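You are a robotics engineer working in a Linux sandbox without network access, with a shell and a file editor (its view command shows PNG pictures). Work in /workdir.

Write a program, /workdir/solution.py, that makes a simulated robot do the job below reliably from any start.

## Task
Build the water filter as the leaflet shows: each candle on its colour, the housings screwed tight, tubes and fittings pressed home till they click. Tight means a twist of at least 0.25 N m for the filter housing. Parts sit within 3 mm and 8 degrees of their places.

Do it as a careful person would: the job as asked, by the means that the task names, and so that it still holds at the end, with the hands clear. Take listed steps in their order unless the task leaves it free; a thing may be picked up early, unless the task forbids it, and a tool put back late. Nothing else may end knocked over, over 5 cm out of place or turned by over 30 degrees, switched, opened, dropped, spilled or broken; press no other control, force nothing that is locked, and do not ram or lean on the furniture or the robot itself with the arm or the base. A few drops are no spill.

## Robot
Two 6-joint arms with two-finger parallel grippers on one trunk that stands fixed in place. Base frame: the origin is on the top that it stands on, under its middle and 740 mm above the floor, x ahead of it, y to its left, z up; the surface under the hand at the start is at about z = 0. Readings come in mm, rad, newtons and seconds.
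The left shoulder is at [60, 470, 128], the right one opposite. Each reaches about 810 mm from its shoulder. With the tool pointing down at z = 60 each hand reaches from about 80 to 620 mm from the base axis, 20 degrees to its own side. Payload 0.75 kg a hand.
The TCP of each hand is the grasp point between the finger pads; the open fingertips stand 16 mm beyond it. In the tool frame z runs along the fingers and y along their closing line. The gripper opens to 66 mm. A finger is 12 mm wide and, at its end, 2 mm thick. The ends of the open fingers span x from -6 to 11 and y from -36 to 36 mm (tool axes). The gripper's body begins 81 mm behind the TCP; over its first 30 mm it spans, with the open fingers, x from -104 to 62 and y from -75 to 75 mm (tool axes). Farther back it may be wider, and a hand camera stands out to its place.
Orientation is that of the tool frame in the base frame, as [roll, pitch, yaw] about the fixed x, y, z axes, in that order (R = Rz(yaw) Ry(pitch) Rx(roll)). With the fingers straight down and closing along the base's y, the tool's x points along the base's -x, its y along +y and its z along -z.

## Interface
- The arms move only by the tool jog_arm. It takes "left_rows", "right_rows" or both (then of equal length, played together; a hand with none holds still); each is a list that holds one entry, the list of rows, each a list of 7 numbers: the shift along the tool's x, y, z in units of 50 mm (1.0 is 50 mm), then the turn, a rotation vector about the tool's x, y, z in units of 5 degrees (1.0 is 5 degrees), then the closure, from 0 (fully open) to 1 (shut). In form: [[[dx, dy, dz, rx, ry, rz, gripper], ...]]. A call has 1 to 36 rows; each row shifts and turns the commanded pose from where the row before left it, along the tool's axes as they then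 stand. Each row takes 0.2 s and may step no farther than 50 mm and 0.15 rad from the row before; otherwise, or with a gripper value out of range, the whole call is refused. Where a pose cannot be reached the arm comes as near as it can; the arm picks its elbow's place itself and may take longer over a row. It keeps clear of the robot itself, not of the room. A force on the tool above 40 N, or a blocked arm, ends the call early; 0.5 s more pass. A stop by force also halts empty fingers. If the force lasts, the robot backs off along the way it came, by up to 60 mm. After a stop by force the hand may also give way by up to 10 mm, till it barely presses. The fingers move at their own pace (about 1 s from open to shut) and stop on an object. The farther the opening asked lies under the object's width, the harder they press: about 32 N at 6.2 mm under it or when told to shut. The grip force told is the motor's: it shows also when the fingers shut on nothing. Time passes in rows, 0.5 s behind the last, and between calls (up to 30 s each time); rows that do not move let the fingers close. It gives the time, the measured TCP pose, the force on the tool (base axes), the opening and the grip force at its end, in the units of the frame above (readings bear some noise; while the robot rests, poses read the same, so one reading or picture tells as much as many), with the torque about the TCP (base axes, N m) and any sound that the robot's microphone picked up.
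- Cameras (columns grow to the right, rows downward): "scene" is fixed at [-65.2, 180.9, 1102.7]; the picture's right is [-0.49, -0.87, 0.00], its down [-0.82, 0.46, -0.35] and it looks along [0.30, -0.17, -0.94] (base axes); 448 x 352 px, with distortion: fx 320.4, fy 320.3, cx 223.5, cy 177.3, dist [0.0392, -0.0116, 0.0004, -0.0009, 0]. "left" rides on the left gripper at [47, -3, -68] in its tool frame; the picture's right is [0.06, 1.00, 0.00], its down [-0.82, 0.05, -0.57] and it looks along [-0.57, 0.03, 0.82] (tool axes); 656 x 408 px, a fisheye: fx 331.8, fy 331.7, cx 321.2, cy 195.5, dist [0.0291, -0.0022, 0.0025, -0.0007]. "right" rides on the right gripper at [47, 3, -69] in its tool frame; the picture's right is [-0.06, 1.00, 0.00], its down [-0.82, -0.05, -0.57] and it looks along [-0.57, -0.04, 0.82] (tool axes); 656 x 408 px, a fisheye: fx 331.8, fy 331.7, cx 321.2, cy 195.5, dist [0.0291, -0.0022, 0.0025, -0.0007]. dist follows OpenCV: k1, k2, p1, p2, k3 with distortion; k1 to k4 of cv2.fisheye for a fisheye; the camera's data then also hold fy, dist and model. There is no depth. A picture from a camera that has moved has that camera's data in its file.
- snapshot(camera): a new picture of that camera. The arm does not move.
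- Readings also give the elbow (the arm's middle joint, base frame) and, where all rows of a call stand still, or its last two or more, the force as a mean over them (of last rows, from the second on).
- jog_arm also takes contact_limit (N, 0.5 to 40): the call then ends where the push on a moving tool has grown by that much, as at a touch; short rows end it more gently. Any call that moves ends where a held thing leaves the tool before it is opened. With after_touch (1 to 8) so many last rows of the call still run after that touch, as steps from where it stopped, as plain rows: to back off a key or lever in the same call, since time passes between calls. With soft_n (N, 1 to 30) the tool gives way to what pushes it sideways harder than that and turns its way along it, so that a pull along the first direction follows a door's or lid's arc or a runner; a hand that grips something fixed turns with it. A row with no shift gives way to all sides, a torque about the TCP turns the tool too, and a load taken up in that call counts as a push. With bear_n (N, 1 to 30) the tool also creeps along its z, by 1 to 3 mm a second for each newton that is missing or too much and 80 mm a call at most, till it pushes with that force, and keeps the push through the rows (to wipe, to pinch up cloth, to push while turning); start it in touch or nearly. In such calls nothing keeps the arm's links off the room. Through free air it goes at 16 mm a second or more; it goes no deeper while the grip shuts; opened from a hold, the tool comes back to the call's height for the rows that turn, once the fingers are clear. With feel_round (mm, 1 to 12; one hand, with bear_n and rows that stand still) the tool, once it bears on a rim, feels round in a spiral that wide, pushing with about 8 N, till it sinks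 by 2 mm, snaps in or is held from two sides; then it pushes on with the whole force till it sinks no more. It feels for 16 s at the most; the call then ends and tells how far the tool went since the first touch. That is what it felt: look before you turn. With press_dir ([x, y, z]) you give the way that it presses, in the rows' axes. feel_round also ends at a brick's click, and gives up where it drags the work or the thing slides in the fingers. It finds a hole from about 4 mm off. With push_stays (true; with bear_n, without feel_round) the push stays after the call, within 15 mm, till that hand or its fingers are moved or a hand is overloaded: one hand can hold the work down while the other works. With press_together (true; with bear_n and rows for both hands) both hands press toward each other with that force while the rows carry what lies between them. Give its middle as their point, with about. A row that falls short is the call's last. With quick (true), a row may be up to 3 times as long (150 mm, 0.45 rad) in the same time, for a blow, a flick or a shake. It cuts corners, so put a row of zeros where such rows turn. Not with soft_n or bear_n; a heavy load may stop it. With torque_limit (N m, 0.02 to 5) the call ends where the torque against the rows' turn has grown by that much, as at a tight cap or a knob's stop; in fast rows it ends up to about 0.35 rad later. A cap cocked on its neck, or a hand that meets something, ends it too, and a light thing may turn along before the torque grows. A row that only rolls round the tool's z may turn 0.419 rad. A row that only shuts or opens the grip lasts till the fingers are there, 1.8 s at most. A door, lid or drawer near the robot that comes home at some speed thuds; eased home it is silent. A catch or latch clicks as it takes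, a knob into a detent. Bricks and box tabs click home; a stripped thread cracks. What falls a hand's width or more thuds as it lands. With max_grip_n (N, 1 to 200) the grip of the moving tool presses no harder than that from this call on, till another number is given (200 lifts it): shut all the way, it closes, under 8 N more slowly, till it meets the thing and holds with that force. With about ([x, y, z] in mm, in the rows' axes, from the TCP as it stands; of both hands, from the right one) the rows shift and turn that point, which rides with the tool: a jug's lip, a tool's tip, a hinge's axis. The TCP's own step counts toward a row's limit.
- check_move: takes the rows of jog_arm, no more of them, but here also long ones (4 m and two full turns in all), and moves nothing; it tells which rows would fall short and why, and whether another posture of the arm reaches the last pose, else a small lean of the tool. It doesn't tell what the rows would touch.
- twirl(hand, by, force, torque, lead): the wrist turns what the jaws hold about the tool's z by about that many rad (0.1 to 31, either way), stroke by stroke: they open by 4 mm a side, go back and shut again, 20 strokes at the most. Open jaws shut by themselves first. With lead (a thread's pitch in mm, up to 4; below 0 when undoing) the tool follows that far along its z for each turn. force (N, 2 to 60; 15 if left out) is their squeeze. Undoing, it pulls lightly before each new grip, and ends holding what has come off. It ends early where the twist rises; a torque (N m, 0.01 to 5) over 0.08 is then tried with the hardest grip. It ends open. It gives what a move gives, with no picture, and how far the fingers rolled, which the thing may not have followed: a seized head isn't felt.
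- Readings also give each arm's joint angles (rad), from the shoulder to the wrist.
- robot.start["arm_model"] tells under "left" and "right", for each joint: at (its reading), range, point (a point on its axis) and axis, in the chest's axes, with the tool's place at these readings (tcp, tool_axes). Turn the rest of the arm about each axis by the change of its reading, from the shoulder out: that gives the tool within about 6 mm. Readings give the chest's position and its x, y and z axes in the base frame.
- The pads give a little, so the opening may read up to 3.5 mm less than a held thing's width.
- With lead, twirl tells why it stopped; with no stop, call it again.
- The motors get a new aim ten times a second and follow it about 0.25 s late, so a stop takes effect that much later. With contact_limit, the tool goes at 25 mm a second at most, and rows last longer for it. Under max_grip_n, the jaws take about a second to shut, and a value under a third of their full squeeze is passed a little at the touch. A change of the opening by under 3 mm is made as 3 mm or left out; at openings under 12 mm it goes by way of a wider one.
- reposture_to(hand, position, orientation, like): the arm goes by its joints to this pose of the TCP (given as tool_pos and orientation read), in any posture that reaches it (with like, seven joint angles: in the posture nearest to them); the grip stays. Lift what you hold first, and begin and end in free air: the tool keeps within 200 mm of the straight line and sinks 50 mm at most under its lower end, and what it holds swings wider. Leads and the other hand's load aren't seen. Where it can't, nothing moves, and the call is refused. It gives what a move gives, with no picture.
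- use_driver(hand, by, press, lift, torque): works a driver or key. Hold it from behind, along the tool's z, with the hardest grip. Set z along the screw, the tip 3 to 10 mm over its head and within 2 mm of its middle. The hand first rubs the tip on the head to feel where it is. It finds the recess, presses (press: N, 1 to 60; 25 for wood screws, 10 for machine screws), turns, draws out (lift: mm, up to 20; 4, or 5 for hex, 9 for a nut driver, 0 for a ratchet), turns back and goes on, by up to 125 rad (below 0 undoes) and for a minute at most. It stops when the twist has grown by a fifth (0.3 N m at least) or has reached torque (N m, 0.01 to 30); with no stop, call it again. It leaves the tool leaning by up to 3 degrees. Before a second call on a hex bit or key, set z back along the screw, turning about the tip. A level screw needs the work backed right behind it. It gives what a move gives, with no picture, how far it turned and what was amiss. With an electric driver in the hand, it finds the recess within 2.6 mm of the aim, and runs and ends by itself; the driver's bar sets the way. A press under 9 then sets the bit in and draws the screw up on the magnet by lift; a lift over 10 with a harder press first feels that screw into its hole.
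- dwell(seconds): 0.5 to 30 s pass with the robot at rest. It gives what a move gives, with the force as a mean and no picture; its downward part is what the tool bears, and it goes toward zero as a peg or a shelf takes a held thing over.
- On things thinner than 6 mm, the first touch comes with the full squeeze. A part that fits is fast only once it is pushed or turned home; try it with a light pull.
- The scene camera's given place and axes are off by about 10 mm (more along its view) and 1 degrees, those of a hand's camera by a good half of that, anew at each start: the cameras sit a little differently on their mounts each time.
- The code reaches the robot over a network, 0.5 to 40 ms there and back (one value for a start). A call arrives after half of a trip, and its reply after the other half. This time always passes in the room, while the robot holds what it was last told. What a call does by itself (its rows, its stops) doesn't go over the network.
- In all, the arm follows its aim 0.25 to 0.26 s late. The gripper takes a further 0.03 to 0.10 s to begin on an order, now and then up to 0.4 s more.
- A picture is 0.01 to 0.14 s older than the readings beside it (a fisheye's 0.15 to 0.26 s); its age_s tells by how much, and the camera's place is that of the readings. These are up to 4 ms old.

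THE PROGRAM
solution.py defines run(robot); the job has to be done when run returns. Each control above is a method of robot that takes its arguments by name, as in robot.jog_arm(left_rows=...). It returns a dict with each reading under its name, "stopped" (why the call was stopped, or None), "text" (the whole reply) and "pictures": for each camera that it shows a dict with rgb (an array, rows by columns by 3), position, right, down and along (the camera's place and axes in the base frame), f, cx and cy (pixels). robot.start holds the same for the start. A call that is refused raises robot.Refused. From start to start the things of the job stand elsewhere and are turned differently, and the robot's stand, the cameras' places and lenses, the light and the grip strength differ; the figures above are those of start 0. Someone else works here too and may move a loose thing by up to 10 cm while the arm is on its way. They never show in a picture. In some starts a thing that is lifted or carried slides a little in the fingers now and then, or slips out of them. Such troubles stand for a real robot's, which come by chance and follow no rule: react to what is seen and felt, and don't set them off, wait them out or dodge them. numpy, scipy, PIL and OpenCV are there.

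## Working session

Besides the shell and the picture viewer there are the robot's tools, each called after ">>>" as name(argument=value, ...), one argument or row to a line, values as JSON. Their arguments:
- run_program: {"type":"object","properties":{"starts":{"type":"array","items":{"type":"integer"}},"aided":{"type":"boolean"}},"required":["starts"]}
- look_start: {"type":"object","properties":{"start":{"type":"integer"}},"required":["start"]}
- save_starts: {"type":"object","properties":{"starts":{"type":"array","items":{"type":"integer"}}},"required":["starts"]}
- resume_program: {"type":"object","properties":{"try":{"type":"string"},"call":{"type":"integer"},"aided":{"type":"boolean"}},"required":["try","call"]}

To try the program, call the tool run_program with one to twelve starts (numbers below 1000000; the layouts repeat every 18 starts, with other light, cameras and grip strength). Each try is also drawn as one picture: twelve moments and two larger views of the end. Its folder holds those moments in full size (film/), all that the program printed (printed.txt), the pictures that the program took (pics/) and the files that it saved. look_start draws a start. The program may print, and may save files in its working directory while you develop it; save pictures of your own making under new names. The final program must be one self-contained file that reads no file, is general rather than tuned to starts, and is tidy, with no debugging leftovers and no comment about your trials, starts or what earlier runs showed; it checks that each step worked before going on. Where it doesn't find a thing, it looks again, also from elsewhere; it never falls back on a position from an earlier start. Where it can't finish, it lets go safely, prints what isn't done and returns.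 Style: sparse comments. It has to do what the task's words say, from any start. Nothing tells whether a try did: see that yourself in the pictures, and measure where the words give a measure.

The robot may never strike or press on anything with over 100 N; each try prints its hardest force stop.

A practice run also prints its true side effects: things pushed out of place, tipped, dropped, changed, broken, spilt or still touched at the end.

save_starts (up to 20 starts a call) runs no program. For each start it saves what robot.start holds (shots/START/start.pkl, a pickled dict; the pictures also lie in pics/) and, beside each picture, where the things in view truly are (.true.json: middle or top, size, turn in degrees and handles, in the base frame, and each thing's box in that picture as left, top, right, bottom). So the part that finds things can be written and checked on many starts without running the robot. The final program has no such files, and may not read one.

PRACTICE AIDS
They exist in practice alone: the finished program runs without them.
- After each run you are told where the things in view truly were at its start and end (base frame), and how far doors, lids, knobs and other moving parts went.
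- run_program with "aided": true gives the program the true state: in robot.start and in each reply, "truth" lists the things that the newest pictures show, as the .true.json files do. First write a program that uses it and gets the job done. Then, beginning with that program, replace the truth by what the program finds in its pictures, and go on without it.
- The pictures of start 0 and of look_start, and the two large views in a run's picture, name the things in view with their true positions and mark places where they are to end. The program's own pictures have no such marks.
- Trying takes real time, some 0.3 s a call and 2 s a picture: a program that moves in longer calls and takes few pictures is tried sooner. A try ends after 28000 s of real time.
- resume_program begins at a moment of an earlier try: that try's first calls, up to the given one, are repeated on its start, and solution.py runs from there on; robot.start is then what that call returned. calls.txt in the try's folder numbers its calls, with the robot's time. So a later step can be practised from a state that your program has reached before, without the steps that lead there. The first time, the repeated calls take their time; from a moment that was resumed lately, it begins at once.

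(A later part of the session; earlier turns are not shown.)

```bash
cd /workdir && cat src/c_arm.py
```

```text
# ---------------------------------------------------------------- the arms

JOINTS = [0, 1, 3, 4, 5, 6]
DOWN = pose(np.diag([-1., 1., -1.]))
OPEN = 66.
PLAY = np.array([4.5, 7.5, 7.3, 2.4, .8, 3.6]) / 1000
STIFFNESS = np.array([320., 320., 320., 55., 55., 55.]) * 1000


def hand_at(p, yaw=0., lean=0., bank=0.):
    """Fingers down; lean swings them ahead about their closing line, bank swings them sideways."""
    return upright(p, yaw) @ turn('x', bank) @ turn('y', -lean) @ DOWN


class Arm:
    def __init__(self, robot, side):
        self.robot, self.side = robot, side
        start = robot.start
        model = start['arm_model'][side]
        self.axes = unit(np.array(model['axis'], float)[JOINTS])
        self.points = np.array(model['point'], float)[JOINTS] + start['chest position']
        self.zero = np.array(model['at'])[JOINTS]
        self.limits = np.array(model['range'])[JOINTS]
        self.home = pose(Rotation.from_matrix(np.array(model['tool_axes']).T).as_matrix(),
                         np.add(model['tcp'], start['chest position']))
        self.offsets, self.base, self.slack = np.zeros(6), np.zeros(3), np.zeros(6)
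        self.heard, self.cast, self.elbow_room = '', None, None
        self.read(start)
        self.closure = 1 - min(self.width / OPEN, 1.)
        shot = start['pictures'][side]
        axes = Rotation.from_matrix(np.array([shot['right'], shot['down'], shot['along']]).T).as_matrix()
        self.mount = inv(self.tool) @ pose(axes, shot['position'])

    def links(self, q):
        T, axes, points = np.eye(4), [], []
        for axis, point, angle in zip(self.axes, self.points, q - self.zero):
            axes.append(T[:3, :3] @ axis)
            points.append(apply(T, point))
            R = rot(axis * angle)
            T = T @ pose(R, point - R @ point)
        return T @ self.home, np.array(axes), np.array(points)

    def chain(self, q):
        T, axes, points = self.links(q)
        return T, np.c_[np.cross(axes, T[:3, 3] - points), axes].T

    def bones(self, q):
        """Both ends of the crook of the upper arm, and points along the forearm."""
        _, axes, points = self.links(q)
        crook = points[1] + .98 * rot(-.2 * axes[1]) @ (points[2] - points[1])
        return np.r_[[crook - 38 * axes[1], crook + 38 * axes[1]], np.linspace(points[2], points[4], 5)]

    def solve(self, T, q):
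        for _ in range(40):
            now, J = self.chain(q)
            miss = np.r_[T[:3, 3] - now[:3, 3], 200 * rotvec(T[:3, :3] @ now[:3, :3].T)]
            if np.abs(miss).max() < .005:
                return q
            J[3:] *= 200
            step = np.linalg.solve(J.T @ J + 4 * np.eye(6), J.T @ miss)
            q = q + step * min(1., .5 / np.abs(step).max())
        return None

    def true_pose(self, q):
        return pose(p=self.base) @ self.chain(q + self.offsets)[0]

    def joints_for(self, T):
        """Joint readings that put the fingers at T, elbow up and wrist unflipped; None if there are none."""
        T = pose(p=-self.base) @ T
        wrist = T[:3, 3] - 200 * T[:3, 2] - self.points[1]
        heading = np.arctan2(wrist[1], wrist[0])
        sign = self.axes[0, 2]
        twist = (heading - np.arctan2(-T[0, 1], T[1, 1]) + np.pi) % (2 * np.pi) - np.pi
        q = self.solve(T, np.array([sign * heading, 0, 1.6, 0, 1.4, sign * twist]))
        if q is None:
            return None
        q = q - self.offsets
        inside = (q > self.limits[:, 0] + .04).all() and (q < self.limits[:, 1] - .04).all()
        return q if inside and q[4] > .3 and abs(q[3]) < 1.45 and self.elbow_room(q) > -7 else None

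    def read(self, reply):
        self.reply = reply
        told = pose(Rotation.from_euler('xyz', reply[self.side + '_orientation']).as_matrix(), reply[self.side + '_tool_pos'])
        coarse = np.array(reply[self.side + '_joint angles'])[JOINTS]
        q = self.solve(told, coarse)
        self.q = coarse if q is None or np.abs(q - coarse).max() > .01 else q
        self.width = reply[self.side + '_gripper_width']
        self.force, self.torque = np.array(reply[self.side + '_force']), np.array(reply[self.side + '_torque'])
        self.heard += reply.get('heard') or ''

    @property
    def tool(self):
        return self.true_pose(self.q)

    def jog(self, rows, **options):
        for k in range(0, len(rows), 36):
            self.read(self.robot.jog_arm(**{self.side + '_rows': [rows[k:k + 36]]}, **options))
            if self.reply['stopped']:
                break
        return self.reply

    def still(self, n):
        return [[0., 0., 0., 0., 0., 0., self.closure]] * n

    def rows(self, A, B, stride):
        way, spin = B[:3, 3] - A[:3, 3], rotvec(A[:3, :3].T @ B[:3, :3])
        n = max(1, int(np.ceil(max(np.linalg.norm(way) / stride, np.linalg.norm(spin) / .14))))
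        return [[*map(float, (A[:3, :3] @ rot(spin * k / n)).T @ way / n / 50), *map(float, np.degrees(spin) / n / 5), self.closure]
                for k in range(n)]

    def drive(self, goals, stride, wait=0, **options):
        """Runs through joint goals in straight lines, taking up the play that friction leaves in each joint."""
        before, aim = self.q, self.chain(self.q + self.slack)[0]
        q, slack, rows = self.q, self.slack, []
        for goal in goals:
            (A, _), (B, J) = self.chain(q), self.chain(goal)
            ending = np.linalg.lstsq(J, np.r_[B[:3, 3] - A[:3, 3], rotvec(B[:3, :3] @ A[:3, :3].T)], rcond=None)[0]
            moves = np.abs(ending) > 4e-4
            slack = np.where(moves, np.sign(ending) * np.maximum(PLAY, np.sign(ending) * slack), slack)
            target = self.chain(goal + slack)[0]
            rows += self.rows(aim, target, stride)
            q, aim = goal, target
        self.jog(rows + self.still(wait), **options)
        ran = np.abs(self.q - before) > .002
        left = np.clip(q + slack - self.q, -1.6 * PLAY, 1.6 * PLAY)
        self.slack = np.where(ran & moves, np.sign(ending) * PLAY, left)
        if self.reply['stopped']:
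            self.slack = np.zeros(6)
        return self.reply['stopped']

    def move(self, *path, stride=40., wait=0, **options):
        goals = [self.joints_for(T) for T in path]
        if any(goal is None for goal in goals):
            raise Trouble('a pose is out of reach')
        return self.drive(goals, stride, wait, **options)

    def reach(self, *path, **options):
        if self.move(*path, **options):
            raise Trouble('the %s arm was stopped' % self.side)

    def back_off(self, distance):
        """Draws back along the fingers, as far as the arm can."""
        way = (self.tool @ shift(z=-share * distance) for share in (1, .8, .6, .4, .2))
        self.move(next((T for T in way if self.joints_for(T) is not None), self.tool), stride=10)

    def push(self, rows, **options):
        self.jog(self.still(rows), **options)
        self.slack = np.zeros(6)

    def bear(self, force, point):
        """Winds the soft joints up so that a point of the tool pushes with this force alone."""
        T, J = self.chain(self.q)
        wanted = np.r_[force + self.force, np.cross(T[:3, :3] @ point, force) + 1000 * self.torque]
        self.jog(self.rows(T, self.chain(self.q + J.T @ wanted / STIFFNESS)[0], 3.))
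        self.slack = np.zeros(6)

    def may_go(self, T):
        """Whether the robot lets the hand come down to T, which it may refuse beside its own plinth."""
        inward = (self.points[1] - T[:3, 3]) * [1, 1, 0]
        if np.linalg.norm(inward) > 230:
            return True
        T = pose(p=3 * unit(inward) - 2 * UP) @ T
        goals = [self.joints_for(goal) for goal in (shift(z=200 - T[2, 3]) @ T, T @ shift(z=-50), T)]
        if any(q is None for q in goals):
            return False
        poses = [self.chain(q)[0] for q in (*np.linspace(self.q, goals[0], 4), *goals[1:])]
        rows = [[*map(float, to_vec(inv(a) @ b) / spread(50, 5)), .4] for a, b in zip(poses, poses[1:])]
        return 'fall short' not in self.robot.check_move(**{self.side + '_rows': [rows]})['text']

    def settle(self, T, tip=(0, 0, 15), within=.5, height=1., tries=8):
        """Brings a point of the tool to where pose T puts it; small errors are left to the finer wrist joints."""
        tip = np.asarray(tip, float)
        for k in range(tries):
            now = self.tool
            miss = np.r_[apply(T, tip) - apply(now, tip), rotvec(T[:3, :3] @ now[:3, :3].T)]
            if np.hypot(*miss[:2]) < within and abs(miss[2]) < height and np.linalg.norm(miss[3:]) < .02:
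                return True
            J = self.chain(self.q + self.offsets)[1]
            J[:3] += np.cross(J[3:].T, now[:3, :3] @ tip).T
            weight = np.array([1, 1, .6 * within / height, 30, 30, 30])
            J, miss = J * weight[:, None], miss * weight
            best = None
            for used in ([3, 4], [3, 4, 5], [0, 3, 4, 5], [1, 3, 4, 5], [2, 3, 4, 5], [1, 2, 3, 4, 5], [0, 1, 2, 3, 4, 5]):
                step = np.zeros(6)
                step[used] = np.linalg.lstsq(J[:, used], miss, rcond=None)[0]
                cost = np.sum((J @ step - miss) ** 2) + np.sum((J[:, used] * .0008) ** 2)
                if best is None or cost < best[0]:
                    best = cost, step
            if self.drive([self.q + min(.7 if k > 1 else 1, .12 / np.abs(best[1]).max()) * best[1]], 10.):
                return False
        return False

    def grip(self, width, **options):
        self.closure = float(np.clip(1 - width / OPEN, 0, 1))
        self.jog(self.still(2), **options)
        return self.width

    def look(self, masked=True):
        self.jog(self.still(1))
        reply = self.robot.snapshot(camera=self.side)
        self.heard += reply.get('heard') or ''
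        picture = Picture(reply['pictures'][self.side], self.tool, self.mount, self.width, self.cast)
        picture.q = self.q
        if masked:
            picture.mask_fingers()
        return picture
```

```bash
cd /workdir && cat src/e_room.py
```

```text
# ---------------------------------------------------------------- the work place

def posts_at(T, posts):
    posts = np.array(posts, float)
    feet, tops = apply(T, posts[:, [0, 1, 3]]), apply(T, posts[:, [0, 1, 4]])
    return np.c_[(feet + tops)[:, :2] / 2, posts[:, 2], np.sort([feet[:, 2], tops[:, 2]], 0).T]


class Part:
    def __init__(self, name):
        self.name, self.sort, self.kind = name, name.split()[-1], KINDS[name]
        self.T = self.hold = self.width = self.source = self.place = None
        self.moved = self.lost = self.fallen = self.fitted = self.done = False
        self.slide, self.model, self.tried, self.relays = np.eye(4), None, [], 0

    def posts(self, T=None):
        return posts_at(self.T if T is None else T, self.kind.posts)

    def points(self):
        return np.concatenate([circle([x, y, z], r, 8 if r > 10 else 3, None).points for x, y, r, *ends in self.kind.posts for z in ends])

    def middle(self, T):
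        return pose(p=apply(T, self.points()).mean(0))

    def lowest(self, T):
        posts = self.posts(T)
        return (posts[:, 3] - posts[:, 2] * np.sin(np.radians(tilt_of(T)))).min()

    def lies(self, T):
        """Notes where the part has come to lie; a round one is given the frame whose y axis is level."""
        if self.sort == 'candle' and tilt_of(T) > 100:
            T = T @ shift(z=75) @ turn('y', 180)
        if self.sort not in FLAT and tilt_of(T) > 8:
            T = upright(T[:3, 3], np.degrees(np.arctan2(T[1, 2], T[0, 2]))) @ turn('y', tilt_of(T))
        self.T, self.lost, self.fallen = T, False, True
        self.model = FALLEN[self.name].model if tilt_of(T) > 20 else None


def block(xs, ys, zs):
    return np.array(np.meshgrid(*(np.linspace(a, b, int(abs(b - a) / 22) + 2) for a, b in (xs, ys, zs)))).reshape(3, -1).T


BODY = np.concatenate([block((-20, 20), (-77, 77), (-75, -105)), block((-38, 30), (-17, 17), (-87, -135)),
                       block((45, 62), (-10, 10), (-68, -97)), block((-30, 30), (-30, 30), (-160, -225))[::2],
                       apply(shift(-98, 0, -95) @ turn('y', 27), block((0, 40), (-26, 26), (0, -34)))])


def hand_points(width):
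    points = []
    for z in (15, 5, -8, -22, -38, -55, -72):
        back, front = np.interp(z, (-72, -55, 15), (-20, -28, -1.2)), np.interp(z, (-72, -55, -38, 15), (20, 30, 20, 8.7))
        faces = np.interp(z, (-55, 15), (6.5, 0)), np.interp(z, (-55, -38, 15), (28, 25, 2))
        points += [(x, side * (width / 2 + y), z) for x in np.linspace(back, front, 3) for y in faces for side in (-1, 1)]
    return np.r_[points, BODY]


CELL, CLUTTER = 4, 22.
CELLS = np.stack(np.meshgrid(np.arange(-40, 720, CELL), np.arange(-720, 400, CELL), 0., indexing='ij'), -1)[:, :, 0]


class Room:
    """What is known of the things on the table."""

    def __init__(self, arms):
        self.parts = [Part(name) for name, kind in KINDS.items() for _ in range(kind.count)]
        self.fixed = [(0, 0, 55, 0, 100), (0, 0, 28, 0, 600)] + [(*arm.points[0, :2], 60, 0, 150) for arm in arms]
        self.wall = self.leaflet = self.head = None
        self.rack_yaw = self.tray_yaw = 0.
        self.head_lost = False
        self.ground = np.full(CELLS.shape[:2], PLATE)
        for arm in arms:
            arm.elbow_room = partial(self.elbow_room, arm)

    def standing(self, without):
        return [part for part in self.parts if part.T is not None and part.hold is None and not part.lost and part is not without]

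    def posts(self, without=None):
        return np.concatenate([self.fixed, posts_at(self.head, HEAD_POSTS), *(part.posts() for part in self.standing(without))])

    def screens(self, without=None):
        """The fitted parts, as posts that hide what lies behind them."""
        return [post + ([0, 0, -2.5, 0, -11] if part.name == 'housing' else [0, 0, 1, 0, 0])
                for part in self.parts if part.fitted and part.name != 'ring' and part is not without for post in part.posts()]

    def assembly(self, eye):
        """The edges of the head and of the housings that are tight on it."""
        housings = [placed(bowl_model, part.place) for part in self.parts if part.done and part.name == 'housing']
        return head_model(eye) + [edge for model in housings for edge in model(eye)]

    def move_head(self, T):
        T = upright(T[:3, 3] * [1, 1, 0], yaw_of(T))
        for part in self.parts:
            if part.fitted:
                part.T = T @ inv(self.head) @ part.T
        self.head = T

    def gaps(self, points, posts):
        across = np.hypot(points[:, :1] - posts[:, 0], points[:, 1:2] - posts[:, 1]) - posts[:, 2]
        over = np.maximum(posts[:, 3] - points[:, 2:], points[:, 2:] - posts[:, 4])
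        gaps = (np.hypot(across.clip(0), over.clip(0)) + np.maximum(across, over).clip(None, 0)).min(1)
        if self.wall is not None:
            gaps = np.minimum(gaps, 4 - apply(inv(self.wall), points)[:, 0])
        if self.leaflet is not None:
            x, y, z = apply(inv(self.leaflet[0] @ turn('y', 26)), points).T
            gaps = np.minimum(gaps, np.max([-x, np.abs(y) - self.leaflet[1], z - 295], 0))
        return gaps

    def on_plate(self, points, margin=0.):
        x, y, _ = apply(inv(self.head), points).T
        return (np.abs(x + 25.3) < 65 + margin) & (np.abs(y) < 170 + margin)

    def map_ground(self, pictures, colour='wood'):
        """Notes where the table is bare, or shows only this colour."""
        cells, seen, bare = CELLS.reshape(-1, 3), False, False
        for picture in pictures:
            local = apply(inv(picture.camera), CELLS)
            colours, shown = picture.sample(picture.project(local)), picture.shows(local.reshape(-1, 3)).reshape(self.ground.shape)
            seen, bare = seen | shown, bare | shown & (np.maximum(tint(colours, 'wood'), tint(colours, colour)) > .3)
        bare = cv2.medianBlur(np.uint8(bare), 5) > 0
        self.ground[seen] = np.where(bare, 0, CLUTTER)[seen]
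        self.ground.flat[self.on_plate(cells) | (self.gaps(cells, np.array(self.fixed)) < 0)] = PLATE

    def bare_spots(self):
        """Some spots of bare table, each with the room round it."""
        room = CELL * cv2.distanceTransform(np.uint8(self.ground == 0), cv2.DIST_L2, 3)
        room = np.minimum(room, 50 + room / 10) - np.abs(CELLS - np.clip(CELLS, (150, -480, 0), (450, 150, 0))).sum(2)
        for _ in range(7):
            spot = CELLS.reshape(-1, 3)[room.argmax()]
            yield spot, room.max()
            room[np.linalg.norm(CELLS - spot, axis=2) < 80] = -np.inf

    def spare(self, T, hand, posts, low=False):
        """The least room that the hand has at T, less a margin that grows toward the wrist. Low poses go by the mapped ground."""
        points, ground = apply(T, hand), np.where(hand[:, 2] < -45, 35, -np.inf)
        if low:
            cells = np.clip(np.round((points - CELLS[0, 0])[:, :2] / CELL), 0, np.subtract(self.ground.shape, 1)).astype(int)
            ground = np.where(hand[:, 2] < 0, self.ground[tuple(cells.T)] - 3, -np.inf)
        return (np.minimum(self.gaps(points, posts), points[:, 2] - ground) - np.interp(hand[:, 2], (-90, 15), (8, 1.5))).min()

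    def elbow_room(self, arm, q):
        return (self.gaps(arm.bones(q), np.array(self.fixed[:2])) - np.repeat([20, 45], [2, 5])).min()

    def update(self, picture):
        """Takes over the places of the loose parts that a picture shows, and returns these parts."""
        picture, sightings, seen = picture.behind(self.screens()), [], []
        loose = [part for part in self.parts if not (part.fitted or part.fallen) and part.hold is None and part.kind.mark]
        for name, kind in {part.name: part.kind for part in loose}.items():
            for T in candidates(picture, kind):
                found = refine(picture, kind.model, T, spread((8, 8, 2), (.5, .5, 10)), (6, 3, 2), kind.nudges, .8)
                whole = sum(len(edge.points) for edge in kind.model(apply(inv(found.T), picture.camera[:3, 3])))
                if found.hits > .55 * whole and apart(found.T, picture.camera) < 340:
                    sightings.append((found.hits / whole, name, found.T))
        sightings.sort(key=lambda s: -s[0])
        sightings = [s for k, s in enumerate(sightings) if all(apart(s[2], t[2]) > (44 if s[1] == t[1] == 'tube' else 24) for t in sightings[:k])]
        for limit in (30, 140, np.inf):
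            for sighting in list(sightings):
                distances = {part: 150 if part.T is None else apart(part.T, sighting[2]) for part in loose
                             if part.name == sighting[1] and part not in seen}
                part = min(distances, key=distances.get, default=None)
                if part and distances[part] < min(limit, 151):
                    part.T = sighting[2]
                    seen.append(part)
                    sightings = [s for s in sightings if s is not sighting]
        rings = [part.T for part in seen if part.name == 'ring']
        if len(rings) > 1:
            self.rack_yaw = np.degrees(np.arctan2(*(rings[0] - rings[1])[1::-1, 3]))
        for T in rings:
            T[:] = upright(T[:3, 3], self.rack_yaw)
        self.read_tray(seen)
        return seen

    def confirm(self, picture, part):
        """Whether a part that was let go of is still about where it was left."""
        model = spout_model if part.name == 'spout' else part.kind.model
        nudges = [turn('z', yaw) for yaw in (8, -8, 16, -16, 24, -24)] + around(5)
        found = refine(picture.behind(self.screens(part)), model, part.T, spread((5, 5, 2), (2, 2, 10)), (8, 5, 3, 2), nudges, .6)
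        log(' confirm', picture.n, dg(inv(part.T) @ found.T), found.hits, found.tried)
        if found.hits > max(.55 * found.tried, 25):
            part.T = found.T
            return True
        return False

    def blinds(self, part):
        """All that is known to stand about, as posts that may hide a part."""
        others = [other.posts() + [0, 0, 1.5, 0, 0] for other in self.standing(part)]
        return np.concatenate([self.fixed, posts_at(self.head, PLATE_POSTS), *others])

    def may_lie(self, part, spot):
        ours = spot[1] < 230 or part.sort in IN_TRAY
        return ours and self.gaps(spot[None], np.array(self.fixed))[0] > -10

    def sight_fallen(self, picture, part):
        """The likely poses of a fallen part in a picture, the best one first."""
        fallen, picture = FALLEN[part.name], picture.behind(self.blinds(part))
        guesses = [T for T in [part.T, *candidates(picture, part.kind)[:2]] if T is not None and self.may_lie(part, T[:3, 3])]
        blobs = sorted((blob for blob in picture.blobs(fallen.colour, 60, PLATE) if len(blob) < 15000), key=len, reverse=True)
        for tilt in fallen.tilts:
            height = -part.lowest(turn('y', tilt) @ shift(z=-fallen.middle))
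            spots = [(picture.on_level(blob.mean(0), ground + height), ground) for blob in blobs for ground in (0, PLATE)]
            spots = [spot for spot, ground in spots if self.on_plate(spot, ground - 10) == (ground > 0) and self.may_lie(part, spot)]
            guesses += fallen_candidates(picture, fallen, tilt, [spot for spot in spots if apart(pose(p=spot), picture.camera) < 300][:6])
        fits = [refine(picture, fallen.model, T, spread(10, 12), (8, 5, 3, 2)) for T in guesses]
        others = [other.middle(other.T) for other in self.standing(part) if other.name == part.name]
        fits = [found for found in fits if merit(found) > 12 and all(apart(part.middle(found.T), other) > 16 for other in others)]
        return sorted(fits, key=merit, reverse=True)

    def at_rest(self, part, T):
        """The pose nearest to T in which a part lies still on the table or on the head."""
        axis, rests = (T[:3, 0], (0, 180)) if part.sort in FLAT else (T[:3, 2], FALLEN[part.name].rests)
        middle, change = part.middle(T), min(np.radians(rests) - np.arccos(axis[2].clip(-1, 1)), key=abs)
        T = middle @ pose(rot(change * unit(np.cross(UP, axis)))) @ inv(middle) @ T
        return shift(z=PLATE * self.on_plate(middle[:3, 3]) - part.lowest(T)) @ T

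    def pin_down(self, pictures, part):
        """The pose of a fallen part that agrees best with several pictures; one in which it lies still counts for more."""
        model, guesses, probes, fits = FALLEN[part.name].model, [], [(0, 0, 0), (0, 0, 25), (0, 25 * (part.sort in FLAT), 0)], []
        for found in sorted((found for picture in pictures for found in self.sight_fallen(picture, part)), key=merit, reverse=True):
            if all(np.abs(apply(found.T, probes) - apply(T, probes)).max() > 6 for T in guesses):
                guesses.append(found.T)
        pictures = [picture.behind(self.blinds(part)) for picture in pictures]

        def fitted(T, sigma):
            local = inv(part.middle(T)) @ T
            views = [(picture, picture.camera, placed(model, local)) for picture in pictures]
            T = fit(views, part.middle(T), sigma, (14, 8, 5, 4)).T
            return Fit(T @ local, *np.sum([fit([view], T, spread(1, .01), (5, 3, 2))[1:] for view in views], 0))

        for T in guesses[:20]:
            free = fitted(T, spread(10, 15))
            still = fitted(self.at_rest(part, free.T), spread((8, 8, .3), (.05, .05, 15)))
            fits += [(merit(free) + 6 * min(part.lowest(free.T) + 2, 0), free), (merit(still) + .2 * still.hits, still)]
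        return max(fits, key=lambda scored: scored[0])[1]

    def read_tray(self, seen):
        """The gauge and the elbow tell how their tray is turned, and where in it the spout stands."""
        gauge, elbow, spout = (next(part for part in self.parts if part.name == name) for name in ('gauge', 'elbow', 'spout'))
        if gauge in seen and elbow in seen and abs(apart(gauge.T, elbow.T) - 60.4) < 6:
            self.tray_yaw = np.degrees(np.arctan2(*(elbow.T - gauge.T)[1::-1, 3])) + 53.4
        elif elbow in seen and abs(yaw_of(turn('z', -self.tray_yaw) @ elbow.T)) > 7:
            self.tray_yaw = yaw_of(elbow.T)
        if gauge in seen:
            gauge.T = upright(gauge.T[:3, 3], self.tray_yaw)
        for part, offset in ((elbow, (51, -.8)), (gauge, (87, -49.3))):
            if part in seen and not spout.moved:
                spout.T = upright(part.T[:3, 3] * [1, 1, 0], self.tray_yaw) @ shift(*offset) @ spout.kind.rest


def apart(A, B):
    return np.linalg.norm(A[:2, 3] - B[:2, 3])


def strain(room, arm, T):
    """How awkward a pose is for an arm."""
    stretch = np.linalg.norm(T[:3, 3] - 200 * T[:3, 2] - arm.points[1])
    q = arm.joints_for(T) if stretch < 600 else None
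    if q is None or arm.elbow_room(q) < 0 or q[4] < .4:
        return np.inf
    wrist, *sides = np.linalg.norm((apply(T, [(0, 0, -200), (0, 57, -49), (0, 0, -49), (0, -57, -49)]) - arm.points[1])[:, :2], axis=1)
    excess = np.maximum([(stretch - 500) / 30, (170 - wrist) / 30, (150 - min(sides)) / 7, (.7 - abs(q[4])) / .1], 0)
    return np.sum(excess ** 2) + (q[5] / 1.2) ** 2 + q[3] ** 2


def cost(room, arm, poses, hand, posts, bound=np.inf, low=False):
    total = 0.
    for T in poses:
        spare = room.spare(T, hand, posts, low)
        total += ((max(14 - spare, 0) / 6) ** 2 + 30 * max(-spare, 0)) / len(poses)
    for T in poses:
        total += strain(room, arm, T) / len(poses) if total < bound else 0
    if total < bound and T[2, 3] < 160 and strain(room, arm, raised(arm, T, 160)) == np.inf:
        total += 50
    return total


def raised(arm, T, level):
    """T brought up to a level, and toward the shoulder or nearer to upright if it has to be."""
    T = shift(z=max(level - T[2, 3], 0)) @ T
    inward = unit((arm.points[1] - T[:3, 3] + 200 * T[:3, 2]) * [1, 1, 0])
    for _ in range(20):
        if np.linalg.norm(T[:3, 3] - 200 * T[:3, 2] - arm.points[1]) > 599.9:
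            T = pose(p=5 * inward) @ T
    leaning = (pose(rot(share * np.cross(T[:3, 2], -UP)) @ T[:3, :3], T[:3, 3]) for share in (0, .2, .4, .7, 1))
    return next((U for U in leaning if arm.joints_for(U) is not None), T)


def straight(arm, first, last):
    """Joint goals that carry the tool along a straight line; None if it cannot go there."""
    A, B = arm.true_pose(first), arm.true_pose(last)
    steps = int(np.abs(last - first).max() / .12 + apart(A, B) / 50) + 2
    way = [arm.joints_for(pose(arm.true_pose(q)[:3, :3], p)) for q, p in zip(np.linspace(first, last, steps), np.linspace(A[:3, 3], B[:3, 3], steps))]
    return None if any(q is None for q in way) or np.abs(np.diff(way, axis=0)).max() > .4 else way


def crossings(arm, start, goal):
    """Ways from above one pose to above another: the direct ones from low to high, then those round by the middle of the table."""
    for detour, level in [*product([None], range(60, 361, 30)), *product((60, 120), (180, 240, 300))]:
        corners = [raised(arm, start, level), raised(arm, goal, level)]
        if detour:
            corners[1:1] = [raised(arm, pose(p=detour * unit(([330, -200, 0] - T[:3, 3]) * [2, 1, 0])) @ T, level) for T in corners]
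        if apart(corners[0], start) > 12:
            corners[:0] = [raised(arm, start, height) for height in np.linspace(start[2, 3], level, 4)[1:-1]]
        corners = [arm.joints_for(T) for T in corners]
        if any(q is None for q in corners):
            continue
        legs = list(zip(corners, corners[1:]))
        yield [q for a, b in legs for q in np.linspace(a, b, int(np.abs((b - a) * [2.5, 2, 2, 1, 1, 1]).max() / .12) + 2)]
        lines = [straight(arm, a, b) for a, b in legs]
        if all(lines):
            yield sum(lines, [])


def route(room, arm, goal, part=None):
    """Joint goals up, over and down to a pose, on the first way that is clear for the hand and what it holds."""
    posts, hand, start = room.posts(part), hand_points(max(arm.width, OPEN * (1 - arm.closure))), arm.tool
    load = apply(part.hold, part.points()) if part else hand[:12]
    last, best = arm.joints_for(goal), (-12, None)
    floor = 45 if all(other.fitted for other in room.parts if other.name == 'housing') else 100
    ends = [min(room.spare(T, hand, posts), 0) for T in (start, goal)]

    def spare(T):
        away = min(apart(T, start), apart(T, goal), 40)
        wanted = min(10, *(end + .1 * np.linalg.norm(T[:3, 3] - E[:3, 3]) * (away > 5) for end, E in zip(ends, (start, goal))))
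        below = min(room.gaps(apply(T, load), posts).min(), apply(T, load)[:, 2].min() - floor) - .4 * away if away > 5 else np.inf
        return min(room.spare(T, hand, posts) - wanted, below)

    for over in crossings(arm, start, goal) if last is not None else ():
        poses, least = [arm.true_pose(q) for q in over], np.inf
        for T in poses + [*np.linspace(start, poses[0], 5)[1:-1], *np.linspace(goal, poses[-1], 5)[1:-1]]:
            least = min(least, spare(T)) if least > best[0] else least
        if least > best[0] + 1:
            least = min(least, *(2 * arm.elbow_room(q) for q in [*over, *np.linspace(over[-1], last, 5)[1:-1]]))
        if least > best[0] + 1:
            best = least, [*over[:-1:2], over[-1], last]
        if best[0] > -1:
            break
    if best[0] < -1: log(' tight way', best[0], noway(room, arm, goal, part))  #dev
    return best[1]


def follow(arm, way):
    if way is None:
        raise Trouble('there is no clear way for the %s arm' % arm.side)
    if arm.drive([q for q, before in zip(way, [arm.q] + way) if np.abs(q - before).max() > 1e-4] or way[-1:], 45., wait=1):
        raise Trouble('the %s arm was stopped on its way' % arm.side)


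def travel(room, arm, goal, part=None):
    follow(arm, route(room, arm, goal, part))


def vantage(room, arm, spot, height=275, best_lean=0, unlike=(), sought=None):
    """A good pose from which to look down on a spot, well apart from where some pictures were taken."""
    hand, posts, best = hand_points(OPEN), room.posts(), (np.inf, None)
    target, screens = circle([*spot[:2], 8 + PLATE * room.on_plate([*spot[:2], 0])], 12, 6, None).points, room.blinds(sought)
    for lean in (0, 15, 30, -15):
        for yaw in range(-180, 180, 20):
            T = hand_at([*spot[:2], 0], yaw, lean)
            sight = T[:3, :3] @ [-.33, 0, 1]
            T[:3, 3] += sight * height / sight[2] - T[:3, :3] @ arm.mount[:3, 3]
            score = ((lean - best_lean) / 15) ** 2 + sum((max(200 - apart(T @ arm.mount, p.camera), 0) / 50) ** 2 for p in unlike)
            score += 20 * np.mean(~in_sight((T @ arm.mount)[:3, 3], target, screens)) if sought else 0
            score += cost(room, arm, [T], hand, posts, best[0] - score)
            if score < best[0]:
                best = score, T
    return best[1] if best[0] < 70 else None
```

```bash
cd /workdir && python3 sh.py 2 030_start63/777 030_start63/786 2>&1 | tail -2; cat sh.py; cat off.py; cat exp.py exp_drop.py dev.py
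```

```text
                                 ~~~~~~~~~~~~~~~~~~~~~~~~~~~~~~~~~~~^^^^
IndexError: list index out of range
from idx import *
import sys
def pic(a):
    s,n=a.split('/'); return PP((sorted(glob.glob('runs/*_start'+s))[-1][5:],int(n)))
if __name__=='__main__': mont([show(pic(a)) for a in sys.argv[2:]],int(sys.argv[1]),'v/a.png')
from sol import *
import pickle,glob
from mont import mont
np.set_printoptions(precision=2, suppress=True, linewidth=200)
def load(f): return pickle.load(open(f,'rb'))
def dg(T):
    x = to_vec(T); return np.r_[x[:3], np.degrees(x[3:])]
_C={}
def cast(run,side):
    if (run,side) not in _C:
        ds=[d for d in map(load,sorted(glob.glob(f'/workdir/runs/{run}/p00[0-5]*.pkl'))) if d['side']==side][1:6]
        _C[run,side]=np.median([Picture(d['data'],0,0,0).cast for d in ds],0) if ds else None
    return _C[run,side]
def P(run,n):
    d=load(glob.glob(f'/workdir/runs/{run}*/p{n:04d}.pkl')[0]); p=Picture(d['data'],d['tool'],d['mount'],d['width'],cast(run,d['side'])); p.q=d['q']; p.truth=d['truth']; p.side=d['side']; p.n=n; p.mask_fingers(); return p
def show(p,items=(),scale=1,crop=None,reach=2):
    im=cv2.resize(np.ascontiguousarray(p.data['rgb'][...,::-1]),None,fx=scale,fy=scale,interpolation=cv2.INTER_CUBIC)
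    def dots(uv,col):
        for q in (np.asarray(uv).reshape(-1,2)+.5)*scale-.5:
            if 0<=q[0]<im.shape[1]-1 and 0<=q[1]<im.shape[0]-1: im[int(q[1]):int(q[1])+2,int(q[0]):int(q[0])+2]=col
    for T,model in items:
        Tc=inv(p.camera)@T
        if not callable(model): dots(p.project(apply(Tc,model)),(255,0,255)); continue
        for e in model(inv(Tc)[:3,3]):
            dots(p.project(apply(Tc,e.points)),(0,0,255)); dots(p.trace(Tc,e,reach)[1],(0,255,0))
    if crop is not None:
        c,h=crop; c=np.asarray(c,float)
        if len(c)==3: c=p.project(apply(inv(p.camera),c))
        im=cv2.getRectSubPix(im,(int(2*h*scale),int(2*h*scale)),tuple(float(round(v*scale))+.5 for v in c))
    cv2.putText(im,str(p.n),(3,14),0,.5,(0,255,255),1)
    return im
def rect(p,T,ax,ay,rx,ry,s=2,step=20):
    X,Y=np.meshgrid(np.arange(rx[0],rx[1],1/s),np.arange(ry[0],ry[1],1/s))
    Q=X[...,None]*np.array(ax,float)+Y[...,None]*np.array(ay,float)
    uv=p.project(apply(inv(p.camera)@T,Q)).astype(np.float32)
    im=cv2.remap(np.ascontiguousarray(p.data['rgb'][...,::-1]),uv,None,cv2.INTER_CUBIC)
    ov=im.copy()
    for x in np.arange(np.ceil(rx[0]/step)*step,rx[1],step):
        u=int((x-rx[0])*s); cv2.line(ov,(u,0),(u,9999),(0,255,0),1); cv2.putText(im,'%d'%x,(u+1,10),0,.33,(0,0,255),1)
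    for y in np.arange(np.ceil(ry[0]/step)*step,ry[1],step):
        v=int((y-ry[0])*s); cv2.line(ov,(0,v),(9999,v),(0,255,0),1); cv2.putText(im,'%d'%y,(1,v-1),0,.33,(0,0,255),1)
    return cv2.addWeighted(im,.8,ov,.2,0)
def job(f):
    n,arms,room,parts=load(glob.glob(f)[0]); J=Job.__new__(Job)
    for side in arms:
        a=Arm.__new__(Arm); vars(a).update(arms[side]); a.q=a.zero; a.width=66; setattr(J,side,a)
    J.room=Room([J.right,J.left]); vars(J.room).update(room)
    for p,d in zip(J.room.parts,parts): vars(p).update(d); p.name=p.name.replace('lost ',''); p.kind=KINDS[p.name]
    J.loads={J.right:None,J.left:None}; J.busy=None; J.robot=type('R',(),dict(n=0,t=0))
    return J
if __name__=='__main__':
    import sys
    mont([show(P(sys.argv[1],int(n))) for n in sys.argv[3:]],int(sys.argv[2]),'/workdir/v/a.png')
def J_at(run,n):
    fs=[f for f in sorted(glob.glob(f'/workdir/runs/{run}/s[0-9]*.pkl')) if int(f[-8:-4])<=n]; return job(fs[-1])
def run(robot):
    J=begin(robot); t0=time.time()
    def guard(f,*a):
        try: f(*a)
        except Exception as e:
            log('FAILED',f.__name__,a[:1],e if isinstance(e,Trouble) else traceback.format_exc())
            try:
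                arm=J.busy; J.recover(arm); J.put_back(arm)
            except Exception:
                log(traceback.format_exc())
                if J.loads[arm]: J.let_go(arm)
            return True
    ps=J.persist
    def persist(step,f,n=5):
        n0=J.robot.n
        def limited():
            if J.robot.n>n0+260: raise RuntimeError('too long')
            return step()
        try: ps(limited,f,n)
        except RuntimeError: raise Trouble(f)
    J.persist=persist
    n=sum(p.done for p in J.room.parts)
    for k,(name,place) in enumerate(STEPS):
        if k<n or J.robot.n>2300: continue
        guard(J.clear_way,name,place)
        if guard(J.install,name,place):
            p=max((p for p in J.room.parts if p.name==name and not p.done),key=lambda p:len(p.tried)+p.lost); p.done=True
            if name=='housing' and not p.fitted: J.room.parts.remove(p)
        checkpoint(J)
    guard(J.finish); log('END',J.robot.n,J.robot.t); pickle.dump(CALLS,open('calls.pkl','wb'))
import random
_travel=travel; DROPPED=set(); SHARE=.5
def travel(room,arm,goal,part=None):
    if part is None or part in DROPPED or sys._getframe(1).f_code.co_name not in('hook','enter','cover'): return _travel(room,arm,goal,part)
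    DROPPED.add(part)
    if part.name not in FALLEN or random.random()>CHANCE.get(part.sort,0): return _travel(room,arm,goal,part)
    jog=arm.jog
    def cut(rows,**o):
        k=random.randint(1,max(len(rows)-2,1)); return jog(rows[:k]+[r[:6]+[max(0.,1-(part.width+14)/66)] for r in rows[k:k+3]]+[[0.]*6+[max(0.,1-(part.width+14)/66)]]*2,**o)
    arm.jog=cut
    try: _travel(room,arm,goal,part)
    except Trouble: pass
    finally: del arm.jog
    arm.slack=np.zeros(6); log(' FORCED DROP',arm.robot.n,(arm.tool@part.hold)[:3,3]); arm.grip(0)
    raise Trouble('dropped')
CHANCE=dict(ring=.3,candle=.4,bung=.4,housing=.4,tube=.5,gauge=.7,elbow=.7,knob=.8)


CALLS=[]
import sys, pickle, traceback, time
np.set_printoptions(precision=2, suppress=True, linewidth=200)
_log = open('log.txt', 'w')
def log(*a, **k):
    print(*a, file=_log, **k); _log.flush()
def dg(T):
    x = to_vec(T); return np.r_[x[:3], np.degrees(x[3:])]
class Spy:
    def __init__(s, robot, n=0):
        s._r = robot; s.n = n; s.start = robot.start; s.Refused = robot.Refused; s.truth = None; s.t = 0
    def __getattr__(s, name):
        f = getattr(s._r, name)
        def call(**kw):
            r = f(**kw); s.n += 1; s.truth = r.get('truth') or s.truth; s.t = r.get('t', s.t)
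            if name=='jog_arm': CALLS.append((s.n,sys._getframe(2).f_code.co_name,sys._getframe(3).f_code.co_name,kw,{k:v for k,v in r.items() if k=='t' or k=='stopped' or k.startswith(list(kw)[0][:4])}))
            extra = [l for l in r['text'].split('\n') if not l.startswith(('left', 'right', 'chest', 't:', 'taken', 'stops so far', 'stopped in', 'hardest press'))]
            if extra or r.get('stopped'): log('   #%d t=%.0f' % (s.n, s.t), name, (r.get('stopped') or '').split('; the comm')[0], extra)
            return r
        return call
_look = Arm.look
PICS = []
def _dlook(self, *a, **k):
    p = _look(self, *a, **k)
    n = self.robot.n
    pickle.dump(dict(data=p.data, tool=p.tool, mount=p.mount, width=p.width, q=p.q, side=self.side, truth=self.robot.truth), open('p%04d.pkl' % n, 'wb'))
    p.n = n
    return p
Arm.look = _dlook
STATE = None
def save_state(J):
    arms = {a.side: {k: getattr(a, k) for k in ('offsets', 'base', 'slack', 'mount', 'closure', 'axes', 'points', 'zero', 'limits', 'home', 'side', 'cast')} for a in (J.right, J.left)}
    room = {k: v for k, v in vars(J.room).items() if k != 'parts'}
    parts = [{k: v for k, v in vars(p).items() if k not in ('kind', 'model')} for p in J.room.parts]
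    pickle.dump((J.robot.n, arms, room, parts), open('s%04d.pkl' % J.robot.n, 'wb')); log('STATE', J.robot.n); pickle.dump(CALLS,open('calls.pkl','wb'))
def checkpoint(J):
    J.right.jog(J.right.still(1)); save_state(J)
def begin(robot):
    if STATE is None:
        J = Job(Spy(robot)); J.prepare(); checkpoint(J); return J
    import base64
    n, arms, room, parts = pickle.loads(base64.b64decode(STATE)); robot = Spy(robot, n)
    init = Arm.__init__
    def restore(a, robot, side):
        a.robot = robot; a.heard = ''; vars(a).update(arms[side]); a.read(robot.start)
    Arm.__init__ = restore; J = Job(robot); Arm.__init__ = init
    vars(J.room).update(room)
    for p, d in zip(J.room.parts, parts): vars(p).update(d); p.kind = KINDS[p.name]
    J.loads[J.right] = next((p for p in J.room.parts if p.hold is not None), None); J.busy = J.left if J.left.tool[1, 3] < 350 else J.right
    return J
TN={'cream candle':'sediment','black candle':'carbon','green candle':'mineral'}
def nt(J,name,T):
    name=getattr(name,'name',name); name=TN.get(name,name)
    ts=[t for t in J.robot.truth or [] if name in t['name']]
    if ts:
        t=min(ts,key=lambda t:np.linalg.norm(np.array(t['centre'][:2])-T[:2,3])); return 'TRUE %s z%s tilt %s yaw %s'%(t['centre'][:2],t['foot_top_z'],t['tilt'],t['yaw'])
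    return ''
def noway(room,arm,goal,part):
    pickle.dump((arm.side,arm.q,arm.width,goal,part and (part.name,part.hold),room.posts(part)),open('w%04d.pkl'%arm.robot.n,'wb')); return arm.robot.n
```

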